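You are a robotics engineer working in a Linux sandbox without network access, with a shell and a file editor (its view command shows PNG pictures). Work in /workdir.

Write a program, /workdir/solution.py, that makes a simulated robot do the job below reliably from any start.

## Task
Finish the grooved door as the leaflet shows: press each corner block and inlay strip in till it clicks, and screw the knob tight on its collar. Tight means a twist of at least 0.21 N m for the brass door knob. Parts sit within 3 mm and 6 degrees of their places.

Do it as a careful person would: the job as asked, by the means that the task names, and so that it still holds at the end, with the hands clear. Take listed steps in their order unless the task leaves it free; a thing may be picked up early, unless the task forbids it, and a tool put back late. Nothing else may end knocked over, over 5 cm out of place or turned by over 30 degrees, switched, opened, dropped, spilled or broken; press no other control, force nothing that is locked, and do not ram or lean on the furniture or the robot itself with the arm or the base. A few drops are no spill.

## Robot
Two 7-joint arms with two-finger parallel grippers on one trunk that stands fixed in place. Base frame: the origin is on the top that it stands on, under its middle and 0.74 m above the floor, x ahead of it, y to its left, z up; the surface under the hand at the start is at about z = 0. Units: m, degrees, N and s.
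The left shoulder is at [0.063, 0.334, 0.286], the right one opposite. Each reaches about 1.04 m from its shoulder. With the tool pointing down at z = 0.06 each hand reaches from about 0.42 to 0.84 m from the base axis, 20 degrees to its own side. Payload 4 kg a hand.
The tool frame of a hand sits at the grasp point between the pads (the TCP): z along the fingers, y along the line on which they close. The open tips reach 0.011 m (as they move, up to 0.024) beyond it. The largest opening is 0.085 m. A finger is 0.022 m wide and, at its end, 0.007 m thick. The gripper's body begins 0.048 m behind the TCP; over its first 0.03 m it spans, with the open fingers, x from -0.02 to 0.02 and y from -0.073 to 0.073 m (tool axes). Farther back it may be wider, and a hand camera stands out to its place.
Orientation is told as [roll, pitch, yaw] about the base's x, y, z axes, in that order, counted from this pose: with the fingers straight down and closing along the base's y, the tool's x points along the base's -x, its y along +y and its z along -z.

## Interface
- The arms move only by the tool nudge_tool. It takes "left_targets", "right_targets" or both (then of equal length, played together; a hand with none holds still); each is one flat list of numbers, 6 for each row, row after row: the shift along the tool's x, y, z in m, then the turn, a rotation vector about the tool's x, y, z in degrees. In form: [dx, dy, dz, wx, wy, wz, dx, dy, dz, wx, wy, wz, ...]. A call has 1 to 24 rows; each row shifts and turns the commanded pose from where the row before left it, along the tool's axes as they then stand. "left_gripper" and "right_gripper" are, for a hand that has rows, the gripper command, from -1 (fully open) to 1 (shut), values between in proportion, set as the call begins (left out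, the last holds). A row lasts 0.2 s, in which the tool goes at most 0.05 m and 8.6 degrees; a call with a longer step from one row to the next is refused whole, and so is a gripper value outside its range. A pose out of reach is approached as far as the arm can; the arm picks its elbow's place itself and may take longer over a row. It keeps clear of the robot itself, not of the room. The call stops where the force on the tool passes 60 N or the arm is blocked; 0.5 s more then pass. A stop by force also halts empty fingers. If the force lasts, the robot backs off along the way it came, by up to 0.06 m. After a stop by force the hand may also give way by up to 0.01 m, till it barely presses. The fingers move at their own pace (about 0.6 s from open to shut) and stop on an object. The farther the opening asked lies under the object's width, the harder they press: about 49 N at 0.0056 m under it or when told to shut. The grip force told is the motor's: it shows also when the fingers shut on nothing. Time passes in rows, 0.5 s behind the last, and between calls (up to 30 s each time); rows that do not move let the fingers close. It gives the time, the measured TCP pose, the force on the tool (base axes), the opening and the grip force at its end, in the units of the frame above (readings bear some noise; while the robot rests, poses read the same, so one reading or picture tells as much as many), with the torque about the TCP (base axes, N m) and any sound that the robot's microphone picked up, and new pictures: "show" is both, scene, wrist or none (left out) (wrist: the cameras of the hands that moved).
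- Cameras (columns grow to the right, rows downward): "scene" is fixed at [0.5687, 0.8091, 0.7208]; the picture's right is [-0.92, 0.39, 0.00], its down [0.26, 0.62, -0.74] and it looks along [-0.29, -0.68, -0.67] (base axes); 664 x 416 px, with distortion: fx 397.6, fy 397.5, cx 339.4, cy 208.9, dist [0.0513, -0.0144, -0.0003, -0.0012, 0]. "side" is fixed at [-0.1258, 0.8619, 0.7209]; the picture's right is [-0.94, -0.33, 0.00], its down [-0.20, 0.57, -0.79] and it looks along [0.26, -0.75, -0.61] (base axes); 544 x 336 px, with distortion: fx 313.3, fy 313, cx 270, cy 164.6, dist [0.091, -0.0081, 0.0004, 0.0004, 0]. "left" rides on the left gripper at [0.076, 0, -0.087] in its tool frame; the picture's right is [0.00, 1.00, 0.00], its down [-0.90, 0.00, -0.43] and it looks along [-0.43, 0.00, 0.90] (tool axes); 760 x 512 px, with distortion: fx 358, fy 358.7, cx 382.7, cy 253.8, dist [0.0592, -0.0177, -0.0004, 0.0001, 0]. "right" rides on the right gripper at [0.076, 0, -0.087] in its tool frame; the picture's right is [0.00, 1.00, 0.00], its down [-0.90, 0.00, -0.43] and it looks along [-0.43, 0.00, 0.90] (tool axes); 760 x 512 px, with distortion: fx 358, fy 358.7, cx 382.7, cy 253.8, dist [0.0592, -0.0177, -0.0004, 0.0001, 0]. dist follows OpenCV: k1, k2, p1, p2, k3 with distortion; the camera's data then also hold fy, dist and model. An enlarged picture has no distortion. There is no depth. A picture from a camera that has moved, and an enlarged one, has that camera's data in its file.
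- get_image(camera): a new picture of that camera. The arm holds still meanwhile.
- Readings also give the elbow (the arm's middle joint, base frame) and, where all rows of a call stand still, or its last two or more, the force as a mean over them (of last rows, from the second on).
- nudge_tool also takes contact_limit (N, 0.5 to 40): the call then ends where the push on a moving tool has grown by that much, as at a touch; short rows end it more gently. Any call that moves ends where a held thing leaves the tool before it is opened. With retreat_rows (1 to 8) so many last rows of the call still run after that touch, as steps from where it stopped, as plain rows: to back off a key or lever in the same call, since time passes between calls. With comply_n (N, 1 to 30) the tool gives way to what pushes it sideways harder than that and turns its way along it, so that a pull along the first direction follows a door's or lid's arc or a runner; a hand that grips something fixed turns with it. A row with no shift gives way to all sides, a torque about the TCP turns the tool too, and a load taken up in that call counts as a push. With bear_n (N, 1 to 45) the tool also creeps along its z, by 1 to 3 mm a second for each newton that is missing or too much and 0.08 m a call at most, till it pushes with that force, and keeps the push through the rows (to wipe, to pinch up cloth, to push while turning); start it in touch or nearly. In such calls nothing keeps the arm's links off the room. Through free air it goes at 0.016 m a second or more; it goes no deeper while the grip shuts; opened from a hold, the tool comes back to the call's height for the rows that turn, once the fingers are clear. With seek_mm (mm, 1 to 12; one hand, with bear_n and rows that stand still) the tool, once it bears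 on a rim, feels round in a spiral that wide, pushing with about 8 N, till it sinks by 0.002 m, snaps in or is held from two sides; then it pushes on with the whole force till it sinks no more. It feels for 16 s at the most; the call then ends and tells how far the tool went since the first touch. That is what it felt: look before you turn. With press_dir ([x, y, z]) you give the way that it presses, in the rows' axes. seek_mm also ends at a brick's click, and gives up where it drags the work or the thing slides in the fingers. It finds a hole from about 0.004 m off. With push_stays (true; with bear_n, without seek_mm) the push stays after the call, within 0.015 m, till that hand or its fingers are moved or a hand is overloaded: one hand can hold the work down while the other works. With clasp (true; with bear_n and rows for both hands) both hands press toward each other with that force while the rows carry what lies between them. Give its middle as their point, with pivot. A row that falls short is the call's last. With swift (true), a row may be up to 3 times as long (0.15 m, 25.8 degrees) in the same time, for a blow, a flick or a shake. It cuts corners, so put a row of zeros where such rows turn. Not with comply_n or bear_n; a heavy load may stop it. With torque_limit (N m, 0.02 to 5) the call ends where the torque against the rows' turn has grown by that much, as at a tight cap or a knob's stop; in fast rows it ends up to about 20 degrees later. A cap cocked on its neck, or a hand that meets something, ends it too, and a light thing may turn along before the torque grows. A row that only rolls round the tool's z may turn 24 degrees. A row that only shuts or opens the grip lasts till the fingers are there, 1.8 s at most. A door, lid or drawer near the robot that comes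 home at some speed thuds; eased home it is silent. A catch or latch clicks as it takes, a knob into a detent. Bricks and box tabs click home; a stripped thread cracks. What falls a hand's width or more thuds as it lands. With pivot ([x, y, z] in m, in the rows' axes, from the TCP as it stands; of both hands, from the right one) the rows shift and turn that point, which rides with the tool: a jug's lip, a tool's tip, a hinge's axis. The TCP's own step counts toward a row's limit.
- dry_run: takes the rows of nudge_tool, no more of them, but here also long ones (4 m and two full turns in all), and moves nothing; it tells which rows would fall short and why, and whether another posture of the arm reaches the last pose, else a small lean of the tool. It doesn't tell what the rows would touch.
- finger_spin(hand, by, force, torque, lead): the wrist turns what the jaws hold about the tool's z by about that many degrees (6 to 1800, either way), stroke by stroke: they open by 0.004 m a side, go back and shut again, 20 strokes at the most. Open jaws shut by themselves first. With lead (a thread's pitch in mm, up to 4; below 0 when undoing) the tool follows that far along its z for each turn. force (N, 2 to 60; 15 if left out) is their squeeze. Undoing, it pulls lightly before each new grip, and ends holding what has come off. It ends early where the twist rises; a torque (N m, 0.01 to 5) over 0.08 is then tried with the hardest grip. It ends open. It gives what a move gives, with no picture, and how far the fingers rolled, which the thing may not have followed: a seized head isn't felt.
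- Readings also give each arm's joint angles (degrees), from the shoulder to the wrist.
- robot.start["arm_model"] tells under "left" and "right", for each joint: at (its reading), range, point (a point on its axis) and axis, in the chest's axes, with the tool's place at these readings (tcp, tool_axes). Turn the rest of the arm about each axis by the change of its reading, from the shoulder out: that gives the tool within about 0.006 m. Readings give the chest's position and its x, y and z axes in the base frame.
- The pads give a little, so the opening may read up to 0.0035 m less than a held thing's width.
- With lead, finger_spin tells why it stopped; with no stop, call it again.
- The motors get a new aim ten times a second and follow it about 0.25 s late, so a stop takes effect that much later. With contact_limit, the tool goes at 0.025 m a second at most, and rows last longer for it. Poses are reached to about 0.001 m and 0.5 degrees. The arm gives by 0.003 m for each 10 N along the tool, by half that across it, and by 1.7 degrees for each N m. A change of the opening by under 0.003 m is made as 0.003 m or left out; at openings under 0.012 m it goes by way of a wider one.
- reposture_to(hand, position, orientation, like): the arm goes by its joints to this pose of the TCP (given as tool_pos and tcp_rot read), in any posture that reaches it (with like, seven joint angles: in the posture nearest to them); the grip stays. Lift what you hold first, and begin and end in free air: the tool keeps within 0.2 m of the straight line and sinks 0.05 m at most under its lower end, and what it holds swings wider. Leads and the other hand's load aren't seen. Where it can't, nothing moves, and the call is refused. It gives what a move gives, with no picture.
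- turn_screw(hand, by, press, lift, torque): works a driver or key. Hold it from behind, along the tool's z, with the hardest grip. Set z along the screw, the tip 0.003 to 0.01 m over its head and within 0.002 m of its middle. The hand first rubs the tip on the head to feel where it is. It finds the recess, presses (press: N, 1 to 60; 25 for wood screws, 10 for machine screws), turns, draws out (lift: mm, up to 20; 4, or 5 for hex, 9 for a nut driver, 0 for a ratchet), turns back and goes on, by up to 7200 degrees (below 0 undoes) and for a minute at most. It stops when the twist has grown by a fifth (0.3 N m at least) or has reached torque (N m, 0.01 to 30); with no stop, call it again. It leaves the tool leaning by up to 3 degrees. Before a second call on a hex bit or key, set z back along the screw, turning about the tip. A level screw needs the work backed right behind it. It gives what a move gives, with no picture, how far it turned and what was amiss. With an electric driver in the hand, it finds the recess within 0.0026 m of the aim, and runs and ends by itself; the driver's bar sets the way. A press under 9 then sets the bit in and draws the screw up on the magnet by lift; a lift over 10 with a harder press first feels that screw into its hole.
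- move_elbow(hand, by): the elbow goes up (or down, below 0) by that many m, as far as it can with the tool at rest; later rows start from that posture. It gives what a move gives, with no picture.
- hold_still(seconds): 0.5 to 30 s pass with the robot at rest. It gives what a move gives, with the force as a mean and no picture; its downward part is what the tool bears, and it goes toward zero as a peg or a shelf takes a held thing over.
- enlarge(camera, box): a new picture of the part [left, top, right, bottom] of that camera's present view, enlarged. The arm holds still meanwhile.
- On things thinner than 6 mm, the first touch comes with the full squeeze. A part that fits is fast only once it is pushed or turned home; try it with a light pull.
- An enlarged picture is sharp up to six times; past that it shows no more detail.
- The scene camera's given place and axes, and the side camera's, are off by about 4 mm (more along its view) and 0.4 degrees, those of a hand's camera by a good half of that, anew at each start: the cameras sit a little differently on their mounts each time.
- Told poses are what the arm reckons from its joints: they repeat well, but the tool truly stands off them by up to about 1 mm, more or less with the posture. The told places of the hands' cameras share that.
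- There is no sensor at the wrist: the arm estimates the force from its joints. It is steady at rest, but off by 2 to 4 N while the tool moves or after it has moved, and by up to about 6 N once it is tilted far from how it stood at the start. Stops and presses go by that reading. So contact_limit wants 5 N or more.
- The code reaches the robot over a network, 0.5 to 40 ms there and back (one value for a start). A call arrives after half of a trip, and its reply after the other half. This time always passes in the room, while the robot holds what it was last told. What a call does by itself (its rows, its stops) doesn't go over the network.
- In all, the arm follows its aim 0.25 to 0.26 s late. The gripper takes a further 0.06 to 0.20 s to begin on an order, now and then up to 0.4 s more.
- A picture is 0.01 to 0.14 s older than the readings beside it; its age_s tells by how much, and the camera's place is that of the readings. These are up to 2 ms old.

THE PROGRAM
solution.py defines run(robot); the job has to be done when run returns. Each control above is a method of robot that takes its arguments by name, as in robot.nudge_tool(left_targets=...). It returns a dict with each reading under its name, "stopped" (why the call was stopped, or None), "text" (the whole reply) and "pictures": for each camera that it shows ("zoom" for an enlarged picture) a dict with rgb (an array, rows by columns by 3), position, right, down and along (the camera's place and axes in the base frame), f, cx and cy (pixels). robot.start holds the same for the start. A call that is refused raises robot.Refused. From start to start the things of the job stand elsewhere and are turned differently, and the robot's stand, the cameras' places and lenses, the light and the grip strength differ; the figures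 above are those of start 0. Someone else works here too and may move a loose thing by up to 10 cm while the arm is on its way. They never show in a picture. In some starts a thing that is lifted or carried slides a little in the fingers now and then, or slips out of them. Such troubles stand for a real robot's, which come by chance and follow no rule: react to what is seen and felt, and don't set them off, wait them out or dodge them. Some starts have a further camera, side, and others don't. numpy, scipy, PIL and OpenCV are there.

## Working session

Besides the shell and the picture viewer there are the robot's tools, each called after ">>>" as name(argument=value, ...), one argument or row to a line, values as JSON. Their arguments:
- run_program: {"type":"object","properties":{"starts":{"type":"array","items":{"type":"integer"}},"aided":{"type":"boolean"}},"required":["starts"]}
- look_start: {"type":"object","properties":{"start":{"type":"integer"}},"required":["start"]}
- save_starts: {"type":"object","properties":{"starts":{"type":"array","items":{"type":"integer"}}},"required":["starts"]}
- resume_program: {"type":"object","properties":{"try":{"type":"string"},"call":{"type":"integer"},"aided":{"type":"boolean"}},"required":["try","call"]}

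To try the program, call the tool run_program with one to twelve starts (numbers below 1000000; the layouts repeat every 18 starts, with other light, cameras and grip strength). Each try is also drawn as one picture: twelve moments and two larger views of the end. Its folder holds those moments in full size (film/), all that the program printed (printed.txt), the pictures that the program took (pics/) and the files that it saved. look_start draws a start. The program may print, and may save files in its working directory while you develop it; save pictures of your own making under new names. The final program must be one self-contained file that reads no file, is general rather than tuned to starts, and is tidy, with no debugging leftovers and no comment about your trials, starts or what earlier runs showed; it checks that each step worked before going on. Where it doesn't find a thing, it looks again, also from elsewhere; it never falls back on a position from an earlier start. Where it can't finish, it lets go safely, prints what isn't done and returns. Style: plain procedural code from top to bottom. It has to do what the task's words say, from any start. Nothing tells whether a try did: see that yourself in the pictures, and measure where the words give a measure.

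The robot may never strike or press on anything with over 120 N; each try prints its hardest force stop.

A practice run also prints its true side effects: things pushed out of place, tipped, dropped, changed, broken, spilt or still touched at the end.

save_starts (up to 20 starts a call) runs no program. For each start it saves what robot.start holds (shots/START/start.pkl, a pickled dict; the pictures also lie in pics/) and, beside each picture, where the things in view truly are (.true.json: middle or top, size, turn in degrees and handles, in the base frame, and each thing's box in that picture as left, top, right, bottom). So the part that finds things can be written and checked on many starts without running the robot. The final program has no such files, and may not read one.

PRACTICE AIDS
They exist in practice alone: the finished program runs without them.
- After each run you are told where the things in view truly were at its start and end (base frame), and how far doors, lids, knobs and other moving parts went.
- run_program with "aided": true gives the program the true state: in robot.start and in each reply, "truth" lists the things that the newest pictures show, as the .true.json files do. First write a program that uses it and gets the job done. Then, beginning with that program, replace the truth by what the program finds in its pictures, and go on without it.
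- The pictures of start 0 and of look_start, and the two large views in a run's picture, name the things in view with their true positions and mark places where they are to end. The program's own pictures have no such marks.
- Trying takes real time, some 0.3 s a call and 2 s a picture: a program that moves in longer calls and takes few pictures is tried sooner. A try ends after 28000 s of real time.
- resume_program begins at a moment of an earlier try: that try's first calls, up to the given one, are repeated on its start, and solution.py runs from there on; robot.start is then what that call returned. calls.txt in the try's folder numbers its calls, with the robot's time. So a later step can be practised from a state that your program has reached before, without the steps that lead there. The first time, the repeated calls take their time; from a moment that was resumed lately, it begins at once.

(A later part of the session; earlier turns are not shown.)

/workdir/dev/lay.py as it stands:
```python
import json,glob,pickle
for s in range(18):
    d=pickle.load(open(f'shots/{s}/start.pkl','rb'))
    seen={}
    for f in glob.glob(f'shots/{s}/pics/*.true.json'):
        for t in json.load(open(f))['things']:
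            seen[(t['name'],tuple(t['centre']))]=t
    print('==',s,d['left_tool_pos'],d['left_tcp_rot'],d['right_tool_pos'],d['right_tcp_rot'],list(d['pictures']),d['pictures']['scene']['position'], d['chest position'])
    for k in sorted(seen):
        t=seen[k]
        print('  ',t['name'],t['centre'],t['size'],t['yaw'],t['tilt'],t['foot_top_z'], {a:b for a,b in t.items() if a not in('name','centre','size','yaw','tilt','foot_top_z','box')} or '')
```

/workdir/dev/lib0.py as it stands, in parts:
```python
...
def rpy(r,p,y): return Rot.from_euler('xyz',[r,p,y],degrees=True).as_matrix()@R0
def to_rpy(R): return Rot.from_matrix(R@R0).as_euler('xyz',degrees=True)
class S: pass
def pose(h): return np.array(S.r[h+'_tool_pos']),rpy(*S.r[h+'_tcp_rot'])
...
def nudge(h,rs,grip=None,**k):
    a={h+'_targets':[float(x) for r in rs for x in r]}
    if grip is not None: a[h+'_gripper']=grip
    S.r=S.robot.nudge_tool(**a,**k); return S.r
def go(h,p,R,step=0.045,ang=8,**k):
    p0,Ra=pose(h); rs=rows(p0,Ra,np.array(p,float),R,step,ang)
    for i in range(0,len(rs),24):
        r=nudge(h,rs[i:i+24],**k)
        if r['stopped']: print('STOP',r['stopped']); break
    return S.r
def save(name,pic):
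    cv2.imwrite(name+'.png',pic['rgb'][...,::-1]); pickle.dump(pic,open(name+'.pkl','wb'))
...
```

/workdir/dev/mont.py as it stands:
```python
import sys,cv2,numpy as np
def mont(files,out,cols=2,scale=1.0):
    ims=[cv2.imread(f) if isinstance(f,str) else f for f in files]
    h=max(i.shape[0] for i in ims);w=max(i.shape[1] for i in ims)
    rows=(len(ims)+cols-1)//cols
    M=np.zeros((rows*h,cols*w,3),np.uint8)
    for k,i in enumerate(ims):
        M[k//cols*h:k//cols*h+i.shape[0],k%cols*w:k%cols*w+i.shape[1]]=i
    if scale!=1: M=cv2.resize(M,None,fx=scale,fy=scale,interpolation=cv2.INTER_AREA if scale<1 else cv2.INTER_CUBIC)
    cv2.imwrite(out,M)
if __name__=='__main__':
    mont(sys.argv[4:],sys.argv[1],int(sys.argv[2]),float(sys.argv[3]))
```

>>> run_program(
  starts=[0],
  aided=true,
)

```text
start 0: the program ran to its end; ended at 31 s after 26 calls; force stops 0; side effects: none; picture: runs/002_start0/film.png
truly, at the start (base frame, m): knob collar middle [0.092, -0.224, 0.004], turned -107.0 degrees; corner block middle [0.125, -0.425, 0.008], turned 88.0 degrees; corner block middle [0.422, -0.094, 0.008], turned 166.0 degrees; corner block middle [0.418, -0.14, 0.008], turned -172.0 degrees; corner block middle [0.344, -0.225, 0.009], turned -172.0 degrees; long inlay strip middle [0.28, 0.26, 0.014], turned 0.0 degrees; long inlay strip middle [0.32, 0.231, 0.006], turned -180.0 degrees; short inlay strip middle [0.389, -0.469, 0.006], turned 32.0 degrees; short inlay strip middle [0.263, -0.532, 0.006], turned 60.0 degrees; brass inlay strip middle [0.277, 0.485, 0.006], turned -88.0 degrees; brass door knob middle [0.305, -0.463, 0.015], turned -176.0 degrees; leaflet middle [0.573, 0.039, 0.133], turned -90.0 degrees; grooved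 laminate door middle [0.28, 0.0, 0.018], turned -90.0 degrees; short strip board middle [0.307, -0.287, 0.006], turned -93.0 degrees; long strip board middle [0.28, 0.305, 0.006], turned -90.0 degrees
truly, at the end (base frame, m): knob collar middle [0.092, -0.224, 0.004], turned -107.0 degrees; corner block middle [0.125, -0.425, 0.008], turned 88.0 degrees; corner block middle [0.422, -0.094, 0.008], turned 166.0 degrees; corner block middle [0.418, -0.14, 0.008], turned -172.0 degrees; corner block middle [0.344, -0.225, 0.009], turned -172.0 degrees; long inlay strip middle [0.28, 0.26, 0.014], turned 0.0 degrees; long inlay strip middle [0.32, 0.231, 0.006], turned -180.0 degrees; short inlay strip middle [0.389, -0.469, 0.006], turned 32.0 degrees; short inlay strip middle [0.263, -0.532, 0.006], turned 60.0 degrees; brass inlay strip middle [0.277, 0.485, 0.006], turned -88.0 degrees; brass door knob middle [0.305, -0.463, 0.015], turned -176.0 degrees; short strip board middle [0.307, -0.287, 0.006], turned -93.0 degrees; grooved laminate door middle [0.28, 0.0, 0.018], turned -90.0 degrees; leaflet middle [0.573, 0.039, 0.133], turned -90.0 degrees; long strip board middle [0.28, 0.305, 0.006], turned -90.0 degrees
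, 0.2861]
chest axes: [[1.0, 0.0, 0.0], [0.0, 1.0, 0.0], [0.0, 0.0, 1.0]]
stud t: 25.2
left_tool_pos: [0.34, 0.0398, 0.2695]
left_tcp_rot: [0.2, 0.2, 0.2]
left_force: [2.1, 0.0, 0.2]
left_ft_torque: [0.01, 0.27, -0.08]
left_grip_width: 0.0852
left_gripper_force: 0.1
left_joint angles: [34.0, 16.2, -15.5, 95.2, 4.6, 69.5, 129.2]
left_elbow: [0.1589, 0.2701, 0.69]
right_tool_pos: [0.2471, -0.1659, 0.1316]
right_tcp_rot: [0.1, -17.2, -0.2]
right_force: [1.2, -1.1, 1.9]
right_ft_torque: [0.3, 0.16, 0.14]
right_grip_width: 0.0852
right_gripper_force: 0.1
right_joint angles: [12.6, 11.0, -52.6, 145.0, -127.8, -31.1, -110.3]
right_elbow: [0.1351, -0.3212, 0.7001]
right hand out of reach, approached as far as the arm can: row 3 (row 3: joint 4 at its end (1 is at the shoulder); short by 0.015 m and 3.0 degrees)
right joints allow a turn about the tool's z of: [70.0, -340.0]
chest position: [-0.0, -0.0001, 0.2861]
chest axes: [[1.0, 0.0, 0.0], [0.0, 1.0, 0.0], [0.0, 0.0, 1.0]]
sock t: 27.4
left_tool_pos: [0.34, 0.0398, 0.2695]
left_tcp_rot: [0.2, 0.2, 0.2]
left_force: [2.0, -0.1, 0.1]
left_ft_torque: [0.04, 0.25, -0.08]
left_grip_width: 0.0852
left_gripper_force: 0.0
left_joint angles: [34.0, 16.2, -15.5, 95.2, 4.6, 69.5, 129.2]
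left_elbow: [0.1589, 0.2701, 0.69]
right_tool_pos: [0.3548, -0.1191, 0.1303]
right_tcp_rot: [0.0, 9.9, 0.3]
right_force: [0.9, -0.1, 1.1]
right_ft_torque: [-0.05, 0.0, 0.0]
right_grip_width: 0.0852
right_gripper_force: 0.0
right_joint angles: [-8.8, 44.0, -63.8, 108.0, -144.3, -62.1, -69.7]
right_elbow: [0.3431, -0.383, 0.5929]
right joints allow a turn about the tool's z of: [130.0, -280.0]
chest position: [-0.0, -0.0001, 0.2861]
chest axes: [[1.0, 0.0, 0.0], [0.0, 1.0, 0.0], [0.0, 0.0, 1.0]]
collar t: 30.9
left_tool_pos: [0.34, 0.0396, 0.2694]
left_tcp_rot: [0.2, 0.2, 0.2]
left_force: [2.2, 0.2, 0.1]
left_ft_torque: [-0.05, 0.3, -0.07]
left_grip_width: 0.0852
left_gripper_force: 0.0
left_joint angles: [34.0, 16.2, -15.5, 95.2, 4.6, 69.5, 129.2]
left_elbow: [0.1589, 0.2701, 0.69]
right_tool_pos: [0.1238, -0.2236, 0.0928]
right_tcp_rot: [-0.2, 25.1, 0.0]
right_force: [1.2, 1.0, 1.1]
right_ft_torque: [-0.09, -0.03, 0.09]
right_grip_width: 0.0852
right_gripper_force: 0.1
right_joint angles: [-17.3, 39.5, -66.0, 144.4, -152.5, -39.6, -73.2]
right_elbow: [0.308, -0.417, 0.6138]
right joints allow a turn about the tool's z of: [130.0, -330.0]
chest position: [-0.0, -0.0001, 0.2861]
chest axes: [[1.0, 0.0, 0.0], [0.0, 1.0, 0.0], [0.0, 0.0, 1.0]]
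```

```bash
cd /workdir; ls runs/002_start0 runs/002_start0/*/; cat runs/002_start0/calls.txt | cut -c1-200| head -8; head -c 5000 runs/002_start0/printed.txt; grep -n "reach\|STOP" runs/002_start0/printed.txt
```

```text
runs/002_start0:
block.pkl
block.png
block2.pkl
block2.png
calls.txt
collar.pkl
collar.png
film
film.png
knob.pkl
knob.png
leaf.pkl
leaf.png
leaf2.pkl
leaf2.png
leaf3.pkl
leaf3.png
pics
printed.txt
short.pkl
short.png
short_end.pkl
short_end.png
sock.pkl
sock.png
solution.py
stud.pkl
stud.png

runs/002_start0/film/:
00_0s.png
01_6s.png
02_6s.png
03_14s.png
04_14s.png
05_20s.png
06_20s.png
07_25s.png
08_25s.png
09_31s.png
10_31s.png
11_31s.png

runs/002_start0/pics/:
000_left.json
000_left.png
000_right.json
000_right.png
000_scene.json
000_scene.png
000_side.json
000_side.png
002_left.json
002_left.png
004_left.json
004_left.png
005_zoom.json
005_zoom.png
009_zoom.json
009_zoom.png
012_zoom.json
012_zoom.png
015_zoom.json
015_zoom.png
019_zoom.json
019_zoom.png
021_zoom.json
021_zoom.png
025_zoom.json
025_zoom.png
027_zoom.json
027_zoom.png
031_zoom.json
031_zoom.png
1 1.7 s nudge_tool
2 1.7 s get_image
3 3.0 s nudge_tool
4 3.0 s get_image
5 3.1 s enlarge
6 4.7 s nudge_tool
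7 6.4 s nudge_tool
8 6.4 s enlarge
dict_keys(['stopped', 'text', 't', 'left_tool_pos', 'left_tcp_rot', 'left_force', 'left_ft_torque', 'left_grip_width', 'left_gripper_force', 'left_joint angles', 'left_elbow', 'right_tool_pos', 'right_tcp_rot', 'right_force', 'right_ft_torque', 'right_grip_width', 'right_gripper_force', 'right_joint angles', 'right_elbow', 'chest position', 'chest axes', 'truth', 'pictures', 'arm_model'])
[{'name': 'knob collar', 'centre': [0.092, -0.224, 0.004], 'size': [0.034, 0.034, 0.008], 'yaw': -107.0, 'tilt': 0, 'foot_top_z': [0.0, 0.008]}, {'name': 'corner block', 'centre': [0.125, -0.425, 0.008], 'size': [0.024, 0.024, 0.016], 'yaw': 88.0, 'tilt': 0, 'foot_top_z': [0.0, 0.016]}, {'name': 'corner block', 'centre': [0.422, -0.094, 0.008], 'size': [0.024, 0.024, 0.016], 'yaw': 166.0, 'tilt': 0, 'foot_top_z': [0.0, 0.016]}, {'name': 'corner block', 'centre': [0.418, -0.14, 0.008], 'size': [0.024, 0.024, 0.016], 'yaw': -172.0, 'tilt': 0, 'foot_top_z': [0.0, 0.016]}, {'name': 'corner block', 'centre': [0.344, -0.225, 0.009], 'size': [0.024, 0.024, 0.016], 'yaw': -172.0, 'tilt': 37, 'foot_top_z': [-0.005, 0.022]}, {'name': 'long inlay strip', 'centre': [0.28, 0.26, 0.014], 'size': [0.215, 0.012, 0.016], 'yaw': 0.0, 'tilt': 0, 'foot_top_z': [0.006, 0.022]}, {'name': 'long inlay strip', 'centre': [0.32, 0.231, 0.006], 'size': [0.215, 0.012, 0.016], 'yaw': -180.0, 'tilt': 90, 'foot_top_z': [0.0, 0.012]}, {'name': 'short inlay strip', 'centre': [0.389, -0.469, 0.006], 'size': [0.012, 0.111, 0.016], 'yaw': 32.0, 'tilt': 90, 'foot_top_z': [0.0, 0.012]}, {'name': 'short inlay strip', 'centre': [0.263, -0.532, 0.006], 'size': [0.012, 0.111, 0.016], 'yaw': 60.0, 'tilt': 90, 'foot_top_z': [0.0, 0.012]}, {'name': 'brass inlay strip', 'centre': [0.277, 0.485, 0.006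], 'size': [0.15, 0.012, 0.016], 'yaw': -88.0, 'tilt': 90, 'foot_top_z': [0.0, 0.012]}, {'name': 'brass door knob', 'centre': [0.305, -0.463, 0.015], 'size': [0.03, 0.03, 0.03], 'yaw': -176.0, 'tilt': 0, 'foot_top_z': [0.0, 0.03]}, {'name': 'leaflet', 'centre': [0.573, 0.039, 0.133], 'size': [0.42, 0.193, 0.265], 'yaw': -90.0, 'tilt': 0, 'foot_top_z': [0.0, 0.265]}, {'name': 'grooved laminate door', 'centre': [0.28, 0.0, 0.018], 'size': [0.38, 0.216, 0.036], 'yaw': -90.0, 'tilt': 0, 'foot_top_z': [0.0, 0.036]}, {'name': 'short strip board', 'centre': [0.307, -0.287, 0.006], 'size': [0.105, 0.255, 0.012], 'yaw': -93.0, 'tilt': 0, 'foot_top_z': [0.0, 0.012]}, {'name': 'long strip board', 'centre': [0.28, 0.305, 0.006], 'size': [0.13, 0.23, 0.012], 'yaw': -90.0, 'tilt': 0, 'foot_top_z': [0.0, 0.012]}]
t: 1.7
left_tool_pos: [0.3806, 0.0397, 0.2987]
left_tcp_rot: [0.1, -14.7, -0.1]
left_force: [1.6, -2.8, 0.4]
left_ft_torque: [0.42, 0.09, 0.09]
left_grip_width: 0.0852
left_gripper_force: 0.1
left_joint angles: [36.2, 11.9, -17.0, 97.1, 17.0, 63.4, 121.0]
left_elbow: [0.132, 0.2842, 0.6981]
right_tool_pos: [0.3831, -0.4959, 0.3317]
right_tcp_rot: [0.0, 0.0, 0.0]
right_force: [0.2, 0.1, 0.2]
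right_ft_torque: [-0.03, 0.01, 0.03]
right_grip_width: 0.0852
right_gripper_force: 0.1
right_joint angles: [1.0, 7.7, 33.1, 94.7, -4.3, 78.9, -147.3]
right_elbow: [0.1198, -0.3352, 0.702]
left joints allow a turn about the tool's z of: [60.0, -310.0]
chest position: [-0.0, -0.0001, 0.2861]
chest axes: [[1.0, 0.0, 0.0], [0.0, 1.0, 0.0], [0.0, 0.0, 1.0]]
dict_keys(['stopped', 'text', 'taken', 'truth', 'pictures']) taken
t: 3.0
left_tool_pos: [0.3397, 0.0401, 0.2711]
left_tcp_rot: [-0.4, -35.4, 0.0]
left_force: [2.9, -2.6, 1.3]
left_ft_torque: [0.54, 0.53, 0.08]
left_grip_width: 0.0852
left_gripper_force: 0.0
left_joint angles: [62.1, 6.8, -9.3, 118.2, 45.6, 51.8, 80.7]
left_elbow: [0.0881, 0.289, 0.7039]
right_tool_pos: [0.3832, -0.496, 0.3316]
right_tcp_rot: [0.0, 0.1, 0.0]
right_force: [0.1, 0.1, 0.1]
right_ft_torque: [-0.01, -0.01, 0.02]
right_grip_width: 0.0852
right_gripper_force: 0.1
right_joint angles: [1.0, 7.8, 33.1, 94.6, -4.3, 78.9, -147.3]
right_elbow: [0.1198, -0.3352, 0.702]
left joints allow a turn about the tool's z of: [90.0, -260.0]
chest position: [-0.0, -0.0001, 0.2861]
chest axes: [[1.0, 0.0, 0.0], [0.0, 1.0, 0.0], [0.0, 0.0, 1.0]]
2.08 times; it has an f, cx and cy of its own
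{'position': array([0.2271, 0.0408, 0.2982]), 'right': array([ 0.0035,  1.    , -0.0057]), 'down': array([0.4861, 0.0033, 0.8739]), 'along': array([ 0.8739, -0.0059, -0.4861]), 'f': 743.6, 'cx': 385.3, 'cy': 415.1, 'age_s': 0.03} (511, 760, 3)
short t: 6.4
left_tool_pos: [0.3399, 0.04, 0.2699]
left_tcp_rot: [0.2, 0.1, 0.2]
left_force: [2.1, -0.1, 0.3]
left_ft_torque: [0.03, 0.28, -0.07]
left_grip_width: 0.0852
left_gripper_force: 0.0
left_joint angles: [34.0, 16.1, -15.5, 95.2, 4.6, 69.5, 129.3]
left_elbow: [0.1589, 0.2701, 0.69]
right_tool_pos: [0.3803, -0.4742, 0.0988]
right_tcp_rot: [0.2, 0.2, 32.1]
right_force: [0.5, 0.5, 1.4]
right_ft_torque: [-0.02, 0.05, 0.09]
right_grip_width: 0.0852
right_gripper_force: 0.1
right_joint angles: [-7.8, 25.4, 22.0, 121.6, -15.9, 35.9, -107.0]
right_elbow: [0.2402163:right hand out of reach, approached as far as the arm can: row 3 (row 3: joint 4 at its end (1 is at the shoulder); short by 0.015 m and 3.0 degrees)
```

```bash
cd /workdir/runs/002_start0; python3 -c "
import cv2
a=cv2.imread('leaf2.png')[::-1,::-1]; b=cv2.imread('leaf3.png')[::-1,::-1]
import numpy as np
cv2.imwrite('/workdir/dev/m.png',np.vstack([cv2.resize(a,None,fx=1.6,fy=1.6,interpolation=cv2.INTER_CUBIC)]))
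"; python3 ../../dev/mont.py ../../dev/m2.png 2 0.9 short.png short_end.png knob.png block.png block2.png stud.png sock.png collar.png
```

```text
(no output)
```

View /workdir/dev/m.png

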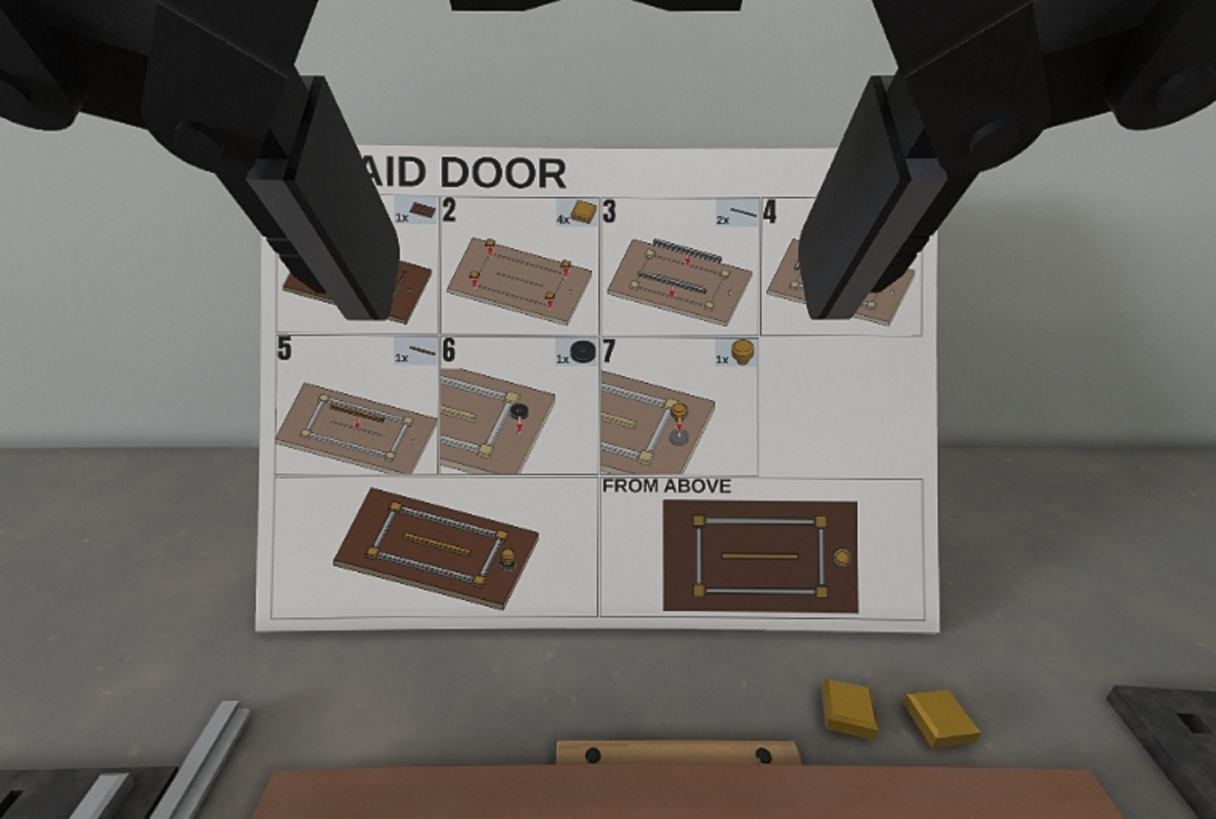

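View /workdir/dev/m2.png

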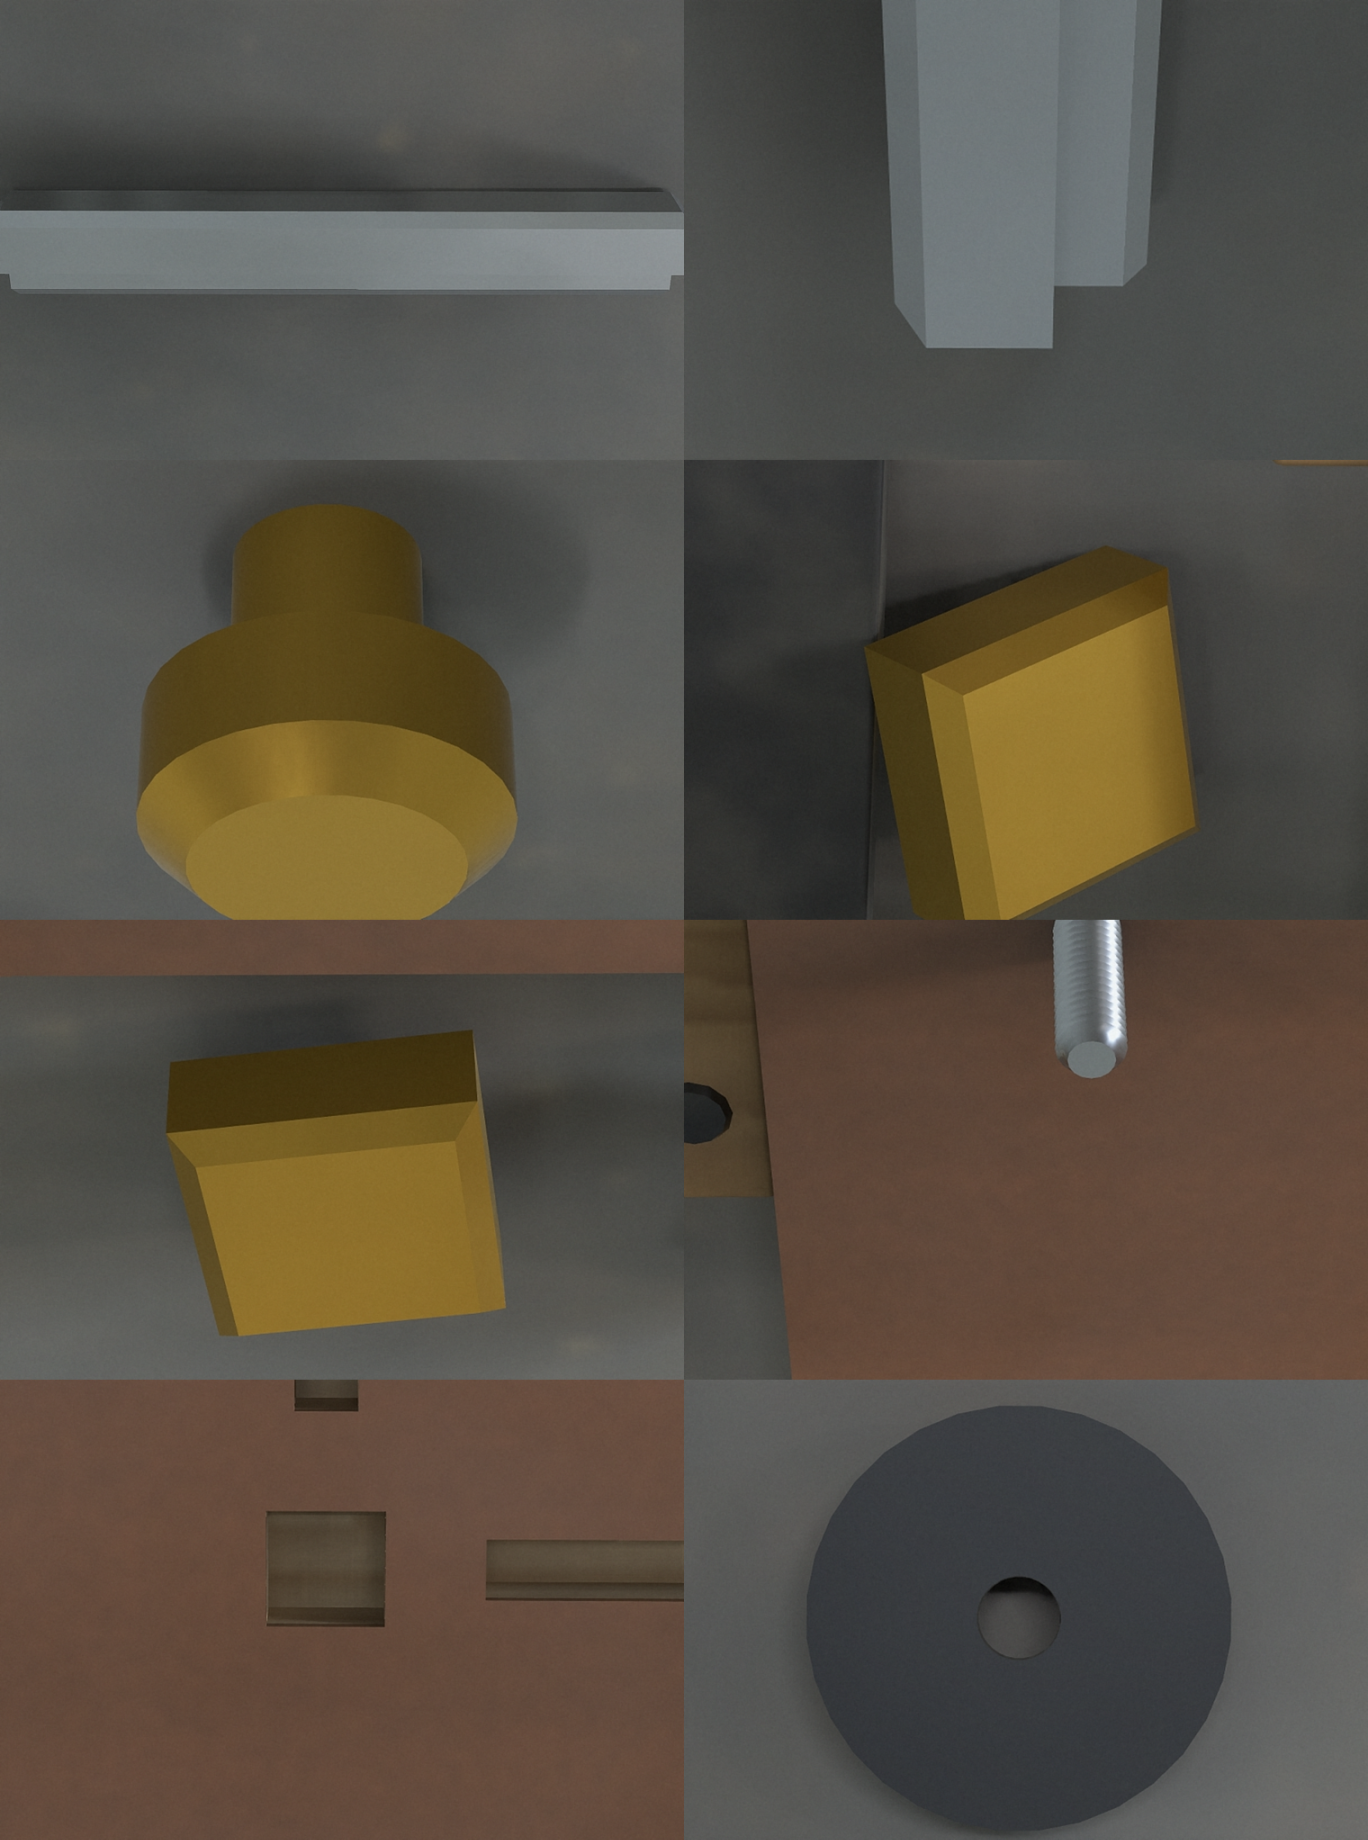

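```bash
cd /workdir; python3 -c "
import pickle
for s in range(18):
    d=pickle.load(open(f'shots/{s}/start.pkl','rb'))
    m=d['arm_model']
    print(s,m['left']['point'][0],m['right']['point'][0],m['left']['at'],m['right']['at'],d['pictures']['left']['f'],d['pictures']['right']['f'],d['pictures']['left']['rgb'].shape)
"; python3 dev/mont.py dev/m.png 2 1 shots/7/pics/000_{scene,side}.png shots/{9,3}/pics/000_scene.png
```

```text
0 [0.06, 0.33, -0.1283] [0.06, -0.33, -0.1283] [37.42, 26.75, -18.4, 80.48, 8.5, 74.13, 123.64] [1.02, 7.74, 33.08, 94.64, -4.28, 78.92, -147.34] 358.0 358.0 (512, 760, 3)
1 [0.06, 0.33, -0.1283] [0.06, -0.33, -0.1283] [7.3, 23.3, -30.89, 89.92, 12.46, 70.32, 139.58] [-27.0, 19.59, -41.79, 98.49, 14.11, 67.17, 161.46] 358.0 358.0 (512, 760, 3)
2 [0.06, 0.33, -0.1283] [0.06, -0.33, -0.1283] [11.26, 25.76, -29.12, 88.76, 13.11, 68.91, 137.33] [-127.99, -44.57, -73.63, 94.31, -42.89, 98.23, -127.08] 358.0 358.0 (512, 760, 3)
3 [0.06, 0.33, -0.1283] [0.06, -0.33, -0.1283] [15.64, 35.68, -25.71, 61.46, 14.69, 85.78, 141.87] [28.05, 31.81, 57.82, 85.45, -27.22, 77.64, -148.29] 358.0 358.0 (512, 760, 3)
4 [0.06, 0.33, -0.1283] [0.06, -0.33, -0.1283] [40.96, 20.87, -4.61, 90.36, 1.73, 68.73, 134.12] [28.49, 26.04, 55.85, 95.69, -22.77, 70.58, -147.48] 358.0 358.0 (512, 760, 3)
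5 [0.06, 0.33, -0.1283] [0.06, -0.33, -0.1283] [-3.21, 16.25, -36.62, 85.06, 9.81, 81.72, 146.34] [39.58, 26.23, 66.7, 82.96, -23.98, 86.4, -153.54] 358.0 358.0 (512, 760, 3)
6 [0.06, 0.33, -0.1283] [0.06, -0.33, -0.1283] [-8.22, 33.62, -45.54, 83.11, 24.37, 73.36, 140.48] [-6.52, 21.62, -43.43, 94.38, 15.63, 70.18, 139.76] 358.0 358.0 (512, 760, 3)
7 [0.06, 0.33, -0.1283] [0.06, -0.33, -0.1283] [32.08, 41.79, -8.23, 42.63, 5.49, 95.83, 142.31] [-53.6, 25.15, 28.31, 81.52, -11.98, 76.25, -97.43] 358.0 358.0 (512, 760, 3)
8 [0.06, 0.33, -0.1283] [0.06, -0.33, -0.1283] [34.4, 45.11, -9.56, 38.61, 6.82, 96.58, 139.53] [-15.81, 4.31, 20.28, 94.53, -1.69, 81.39, -143.64] 358.0 358.0 (512, 760, 3)
9 [0.06, 0.33, -0.1283] [0.06, -0.33, -0.1283] [6.78, 22.77, -29.66, 92.91, 11.97, 67.47, 140.89] [-18.33, 30.43, -54.75, 81.79, 24.75, 80.44, 143.23] 358.0 358.0 (512, 760, 3)
10 [0.06, 0.33, -0.1283] [0.06, -0.33, -0.1283] [-5.2, 18.66, -41.01, 88.1, 12.4, 77.91, 143.07] [-0.22, 22.33, -36.66, 94.71, 14.2, 67.69, 140.23] 358.0 358.0 (512, 760, 3)
11 [0.06, 0.33, -0.1283] [0.06, -0.33, -0.1283] [39.57, 22.0, -8.74, 86.18, 3.49, 72.05, 131.05] [-128.3, -42.96, -73.77, 97.48, -41.12, 95.24, -124.52] 358.0 358.0 (512, 760, 3)
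12 [0.06, 0.33, -0.1283] [0.06, -0.33, -0.1283] [4.53, 22.08, -33.03, 89.81, 12.44, 71.82, 140.44] [-41.61, 18.03, -74.16, 96.8, 17.78, 78.65, 144.61] 358.0 358.0 (512, 760, 3)
13 [0.06, 0.33, -0.1283] [0.06, -0.33, -0.1283] [-2.43, 19.71, -37.38, 92.46, 12.42, 72.07, 142.81] [-47.37, 15.82, -76.36, 97.84, 15.74, 78.71, 148.38] 358.0 358.0 (512, 760, 3)
14 [0.06, 0.33, -0.1283] [0.06, -0.33, -0.1283] [25.15, 39.06, -17.68, 48.78, 11.05, 93.47, 141.6] [-127.23, -46.89, -77.2, 96.85, -45.61, 94.47, -128.92] 358.0 358.0 (512, 760, 3)
15 [0.06, 0.33, -0.1283] [0.06, -0.33, -0.1283] [20.69, 25.79, -20.34, 80.15, 9.03, 75.71, 138.64] [-50.41, 14.54, -77.71, 96.88, 14.39, 80.3, 150.62] 358.0 358.0 (512, 760, 3)
16 [0.06, 0.33, -0.1283] [0.06, -0.33, -0.1283] [14.64, 24.74, -26.14, 83.4, 11.02, 74.39, 138.41] [-26.89, 27.94, -60.13, 83.75, 24.24, 82.13, 146.41] 358.0 358.0 (512, 760, 3)
17 [0.06, 0.33, -0.1283] [0.06, -0.33, -0.1283] [22.28, 38.42, -21.79, 50.03, 13.36, 93.54, 141.08] [-129.56, -43.03, -69.88, 95.93, -40.45, 99.1, -121.46] 358.0 358.0 (512, 760, 3)
```

View /workdir/dev/m.png

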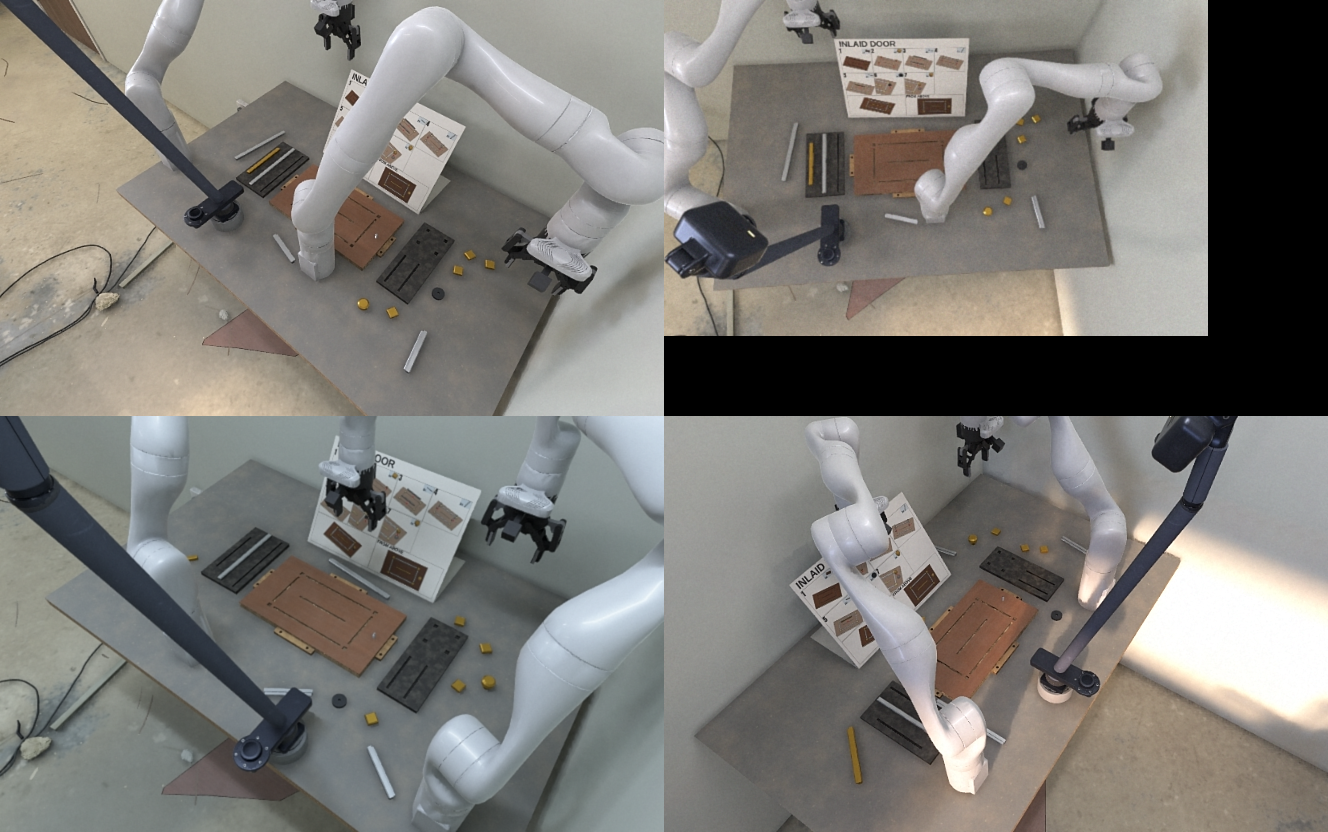

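```bash
cd /workdir
cat > dev/kin0.py <<'E'
import pickle,numpy as np
from scipy.spatial.transform import Rotation as Rot
np.set_printoptions(precision=4,suppress=True,linewidth=150)
for s in (0,2):
  d=pickle.load(open(f'shots/{s}/start.pkl','rb'))
  for h in ('left','right'):
    m=d['arm_model'][h]
    P=np.array(m['point'])+d['chest position'];A=np.array(m['axis']);tcp=np.array(m['tcp'])+d['chest position'];R=np.array(m['tool_axes']).T
    for i in range(7):
        Q=Rot.from_rotvec(-A[i]/np.linalg.norm(A[i])*np.radians(m['at'][i])).as_matrix()
        P[i+1:]=(P[i+1:]-P[i])@Q.T+P[i];A[i+1:]=A[i+1:]@Q.T;tcp=Q@(tcp-P[i])+P[i];R=Q@R
    print(s,h);print(np.c_[P,A]);print(tcp);print(R)
E
python3 dev/kin0.py
```

```text
0 left
[[ 0.06    0.3299  0.1578  0.      0.     -1.    ]
 [ 0.06    0.3353  0.2861 -0.      1.      0.    ]
 [ 0.0599  0.3416  0.4965  0.      0.      1.    ]
 [ 0.06    0.3353  0.7069 -0.0001  1.     -0.    ]
 [ 0.06    0.3289  0.9154 -0.      0.      1.    ]
 [ 0.0601  0.3288  1.0212  0.      1.     -0.0001]
 [ 0.0601  0.3286  1.1886  0.      0.0001  1.    ]]
[0.0601 0.3286 1.3307]
[[-1.      0.      0.    ]
 [-0.     -1.      0.0001]
 [ 0.      0.0001  1.    ]]
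0 right
[[ 0.06   -0.3301  0.1578  0.      0.      1.    ]
 [ 0.06   -0.3355  0.2861  0.      1.      0.    ]
 [ 0.0601 -0.3418  0.4965 -0.     -0.     -1.    ]
 [ 0.0601 -0.3354  0.7069 -0.      1.      0.    ]
 [ 0.0601 -0.3292  0.9153 -0.0001 -0.     -0.9999]
 [ 0.0602 -0.329   1.0212  0.      1.     -0.    ]
 [ 0.0602 -0.3287  1.1886  0.     -0.0001 -1.    ]]
[ 0.0603 -0.3287  1.3307]
[[-1.      0.     -0.    ]
 [-0.     -1.      0.0001]
 [-0.      0.0001  1.    ]]
2 left
[[ 0.0602  0.3302  0.1576  0.      0.     -1.    ]
 [ 0.0601  0.3356  0.2859  0.      1.      0.    ]
 [ 0.0602  0.342   0.4963  0.0001 -0.      1.    ]
 [ 0.0602  0.3356  0.7067  0.0001  1.      0.0001]
 [ 0.0602  0.3292  0.9151  0.     -0.0001  1.    ]
 [ 0.0602  0.329   1.021   0.0001  1.      0.    ]
 [ 0.0602  0.3288  1.1885  0.0001 -0.      1.    ]]
[0.0602 0.3288 1.3305]
[[-1.     -0.0001  0.0001]
 [ 0.0001 -1.     -0.    ]
 [ 0.0001 -0.      1.    ]]
2 right
[[ 0.0602 -0.3298  0.1576  0.      0.      1.    ]
 [ 0.0602 -0.3351  0.2859 -0.      1.      0.    ]
 [ 0.0602 -0.3416  0.4963  0.     -0.     -1.    ]
 [ 0.0602 -0.3352  0.7067 -0.      0.9999 -0.    ]
 [ 0.0603 -0.3288  0.9151 -0.0001 -0.     -1.    ]
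 [ 0.0603 -0.3286  1.0211 -0.      1.     -0.    ]
 [ 0.0603 -0.3285  1.1885 -0.0001 -0.     -1.    ]]
[ 0.0604 -0.3285  1.3306]
[[-1.      0.0001  0.0001]
 [-0.0001 -1.      0.    ]
 [ 0.0001  0.      1.    ]]
```

```bash
cd /workdir; cat > dev/lib1.py <<'E'
ARM={}
def load_arms(start):
    for h in ('left','right'):
        m=start['arm_model'][h]
        P=np.array(m['point'])+start['chest position'];A=np.array(m['axis'],float);tcp=np.array(m['tcp'])+start['chest position'];R=np.array(m['tool_axes']).T
        for i in range(7):
            Q=Rot.from_rotvec(-A[i]/np.linalg.norm(A[i])*np.radians(m['at'][i])).as_matrix()
            P[i+1:]=(P[i+1:]-P[i])@Q.T+P[i];A[i+1:]=A[i+1:]@Q.T;tcp=Q@(tcp-P[i])+P[i];R=Q@R
        ARM[h]=dict(P=np.vstack([P,tcp]),sign=np.round(A.sum(1)),R=np.round(R),lim=np.array(m['range'],float))
def rz(a):
    c,s=np.cos(a),np.sin(a);o=np.zeros_like(c)
    return np.stack([c,-s,o,s,c,o,o,o,o+1],-1).reshape(np.shape(a)+(3,3))
def ry(a):
    c,s=np.cos(a),np.sin(a);o=np.zeros_like(c)
    return np.stack([c,o,s,o,o+1,o,-s,o,c],-1).reshape(np.shape(a)+(3,3))
def fk(h,q):
    a=ARM[h];t=np.radians(np.atleast_2d(q))*a['sign'];R=np.eye(3);pts=[np.tile(a['P'][0],(len(t),1))]
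    for i in range(7):
        R=R@(ry if i%2 else rz)(t[:,i]);pts.append(pts[-1]+R@(a['P'][i+1]-a['P'][i]))
    return np.stack(pts,1),R@a['R']
def ik(h,p,R,j3,flip=False):
    a=ARM[h];P=a['P'];j3=np.atleast_1d(np.array(j3,float))
    L1,L2,L3=P[3,2]-P[1,2],P[5,2]-P[3,2],P[7,2]-P[5,2];o1,o2=P[2,1]-P[0,1],P[5,1]-P[2,1]
    W=np.array(p)-L3*R[:,2]-[P[0,0],P[0,1],P[1,2]];t3=np.radians(j3)*a['sign'][2]
    A=2*L1*L2;B=2*o1*L2*np.sin(t3);C=W@W-o1**2-o2**2-L1**2-L2**2-2*o1*o2*np.cos(t3)
    with np.errstate(invalid='ignore'):
        t4=np.arctan2(B,A)+np.arccos(C/np.hypot(A,B))
        vx=L2*np.sin(t4)*np.cos(t3)-o2*np.sin(t3);vy=o1+L2*np.sin(t4)*np.sin(t3)+o2*np.cos(t3);vz=L1+L2*np.cos(t4)
        r=np.sqrt(W[0]**2+W[1]**2-vy**2)
    t2=np.arctan2(r,W[2])-np.arctan2(vx,vz);t1=np.arctan2(W[1],W[0])-np.arctan2(vy,r)
    M=(rz(t1)@ry(t2)@rz(t3)@ry(t4)).transpose(0,2,1)@R@a['R'].T
    s=-1 if flip else 1
    t6=s*np.arccos(np.clip(M[:,2,2],-1,1));t5=np.arctan2(s*M[:,1,2],s*M[:,0,2]);t7=np.arctan2(s*M[:,2,1],-s*M[:,2,0])
    return (np.degrees(np.stack([t1,t2,t3,t4,t5,t6,t7],1))*a['sign']+180)%360-180
def repo(h,p,R,j3=0,show=True):
    q=ik(h,p,R,[j3])[0]; t0=S.r['t']; q0=np.array(S.r[h+'_joint angles'])
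    try:
        S.r=S.robot.reposture_to(hand=h,position=[float(x) for x in p],orientation=[float(x) for x in to_rpy(R)],like=[float(x) for x in q])
    except S.robot.Refused as e:
        print('REFUSED',h,np.round(q),e); return False
    if show: print('repo',h,'from',q0,'want',np.round(q,1),'got',S.r[h+'_joint angles'],'dt',round(S.r['t']-t0,1),'err',np.round((pose(h)[0]-p)*1000,1),np.round(np.degrees(Rot.from_matrix(R.T@pose(h)[1]).as_rotvec()),1),S.r['stopped'],notes(S.r))
    return True
def notes(r):
    return [l for l in r['text'].split('\n') if not l.startswith(('t:','left_','right_','chest')) and 'joints allow' not in l]
def campose(target,dist,yaw,pitch=25.5):
    R=rpy(0,pitch,yaw); al=R@np.array([-0.43,0,0.9]); al/=np.linalg.norm(al)
    return np.array(target)-al*dist-R@np.array([0.076,0,-0.087]),R
def snap(cam,name,box=None):
    r=S.robot.enlarge(camera=cam,box=box) if box else S.robot.get_image(camera=cam)
    pic=r['pictures']['zoom' if box else cam]; pic['state']={k:v for k,v in S.r.items() if k!='pictures'}
    save(name,pic); return pic
E
cat dev/lib0.py dev/lib1.py > dev/t.py; cat >> dev/t.py <<'E'
np.set_printoptions(precision=4,suppress=True,linewidth=150)
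d=pickle.load(open('shots/0/start.pkl','rb'));load_arms(d)
for h in ('left','right'):
    q=d[h+'_joint angles'];P,R=fk(h,q);print(q,P[0,-1],d[h+'_tool_pos'],ik(h,P[0,-1],R[0],[q[2],0]))
E
python3 dev/t.py
cat dev/lib0.py dev/lib1.py > solution.py; cat >> solution.py <<'E'
def run(robot):
    np.set_printoptions(precision=4,suppress=True,linewidth=200)
    S.robot=robot; S.r=robot.start; load_arms(robot.start)
    repo('right',[0.40,-0.33,0.3],rpy(0,0,0))
    repo('left',[0.36,0.33,0.3],rpy(0,0,0))
    # door views
    for i,(x,y,yaw) in enumerate([(0.33,0.15,0),(0.33,0.15,90),(0.33,0.15,180),(0.33,0.15,-90)]):
        repo('right',*campose([x,y,0.018],0.30,yaw,20)) if i else (repo('left',[0.3,0.55,0.3],rpy(0,0,0)),repo('right',*campose([x,y,0.018],0.30,yaw,20)))
        snap('right',f'door{i}')
        for j,b in enumerate([[100,60,400,260],[380,60,680,260],[100,200,400,400],[380,200,680,400]]):
            if i in(0,2): snap('right',f'door{i}_{j}',b)
    repo('right',*campose([0.33,-0.015,0.03],0.2,90,-20)); snap('right','stud',[283,187,483,321])
    repo('right',*campose([0.33,-0.015,0.03],0.2,0,20)); snap('right','stud2',[283,187,483,321])
    # mast
    repo('right',*campose([0.0,0,0.1],0.45,180-20,0)); snap('right','mast1')
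    repo('right',*campose([0.0,0,0.1],0.3,90,-10)); snap('right','mast2')
    repo('right',[0.35,-0.3,0.35],rpy(0,0,-90)); snap('right','wall1')
    repo('right',[0.35,-0.35,0.35],rpy(0,0,0)); snap('right','wall2')
    repo('right',[0.35,-0.25,0.35],rpy(0,-10,70)); snap('right','leaf1')
    # the left gripper seen by the right camera
    repo('left',[0.33,0.15,0.25],rpy(0,0,90))
    repo('right',*campose([0.33,0.15,0.33],0.33,90,-64.5)); snap('right','g_open')
    nudge('left',[[0]*6]*4,0.4);print(S.r['left_grip_width']); snap('right','g_mid')
    nudge('left',[[0]*6]*4,0.75);print(S.r['left_grip_width']); snap('right','g_12')
    go('left',[0.33,0.15,0.25],rpy(0,0,0)); snap('right','g_side'); print(S.r['text'])
    snap('left','own12')
    for g in (1,0.9,0.6,0.5,0.4,0.3,0.2,0,-0.5):
        nudge('left',[[0]*6]*4,g);print(g,S.r['left_grip_width'],S.r['t'])
E
```

```text
[37.4, 26.8, -18.4, 80.5, 8.5, 74.1, 123.6] [ 0.3749 -0.0349  0.2677] [0.3749, -0.0348, 0.2679] [[ 37.4283  26.8013 -18.4     80.5107   8.5009  74.0882 123.5699]
 [ 49.0599  25.4337   0.      81.0108  -0.0063  73.5971 130.8297]]
[1.0, 7.7, 33.1, 94.6, -4.3, 78.9, -147.3] [ 0.3836 -0.4964  0.3324] [0.3832, -0.4959, 0.3317] [[   1.0344    7.7191   33.1      94.5958   -4.3107   78.8883 -147.3326]
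 [ -27.3962    7.5365    0.       93.7152   -0.0183   78.6783 -152.5875]]
```

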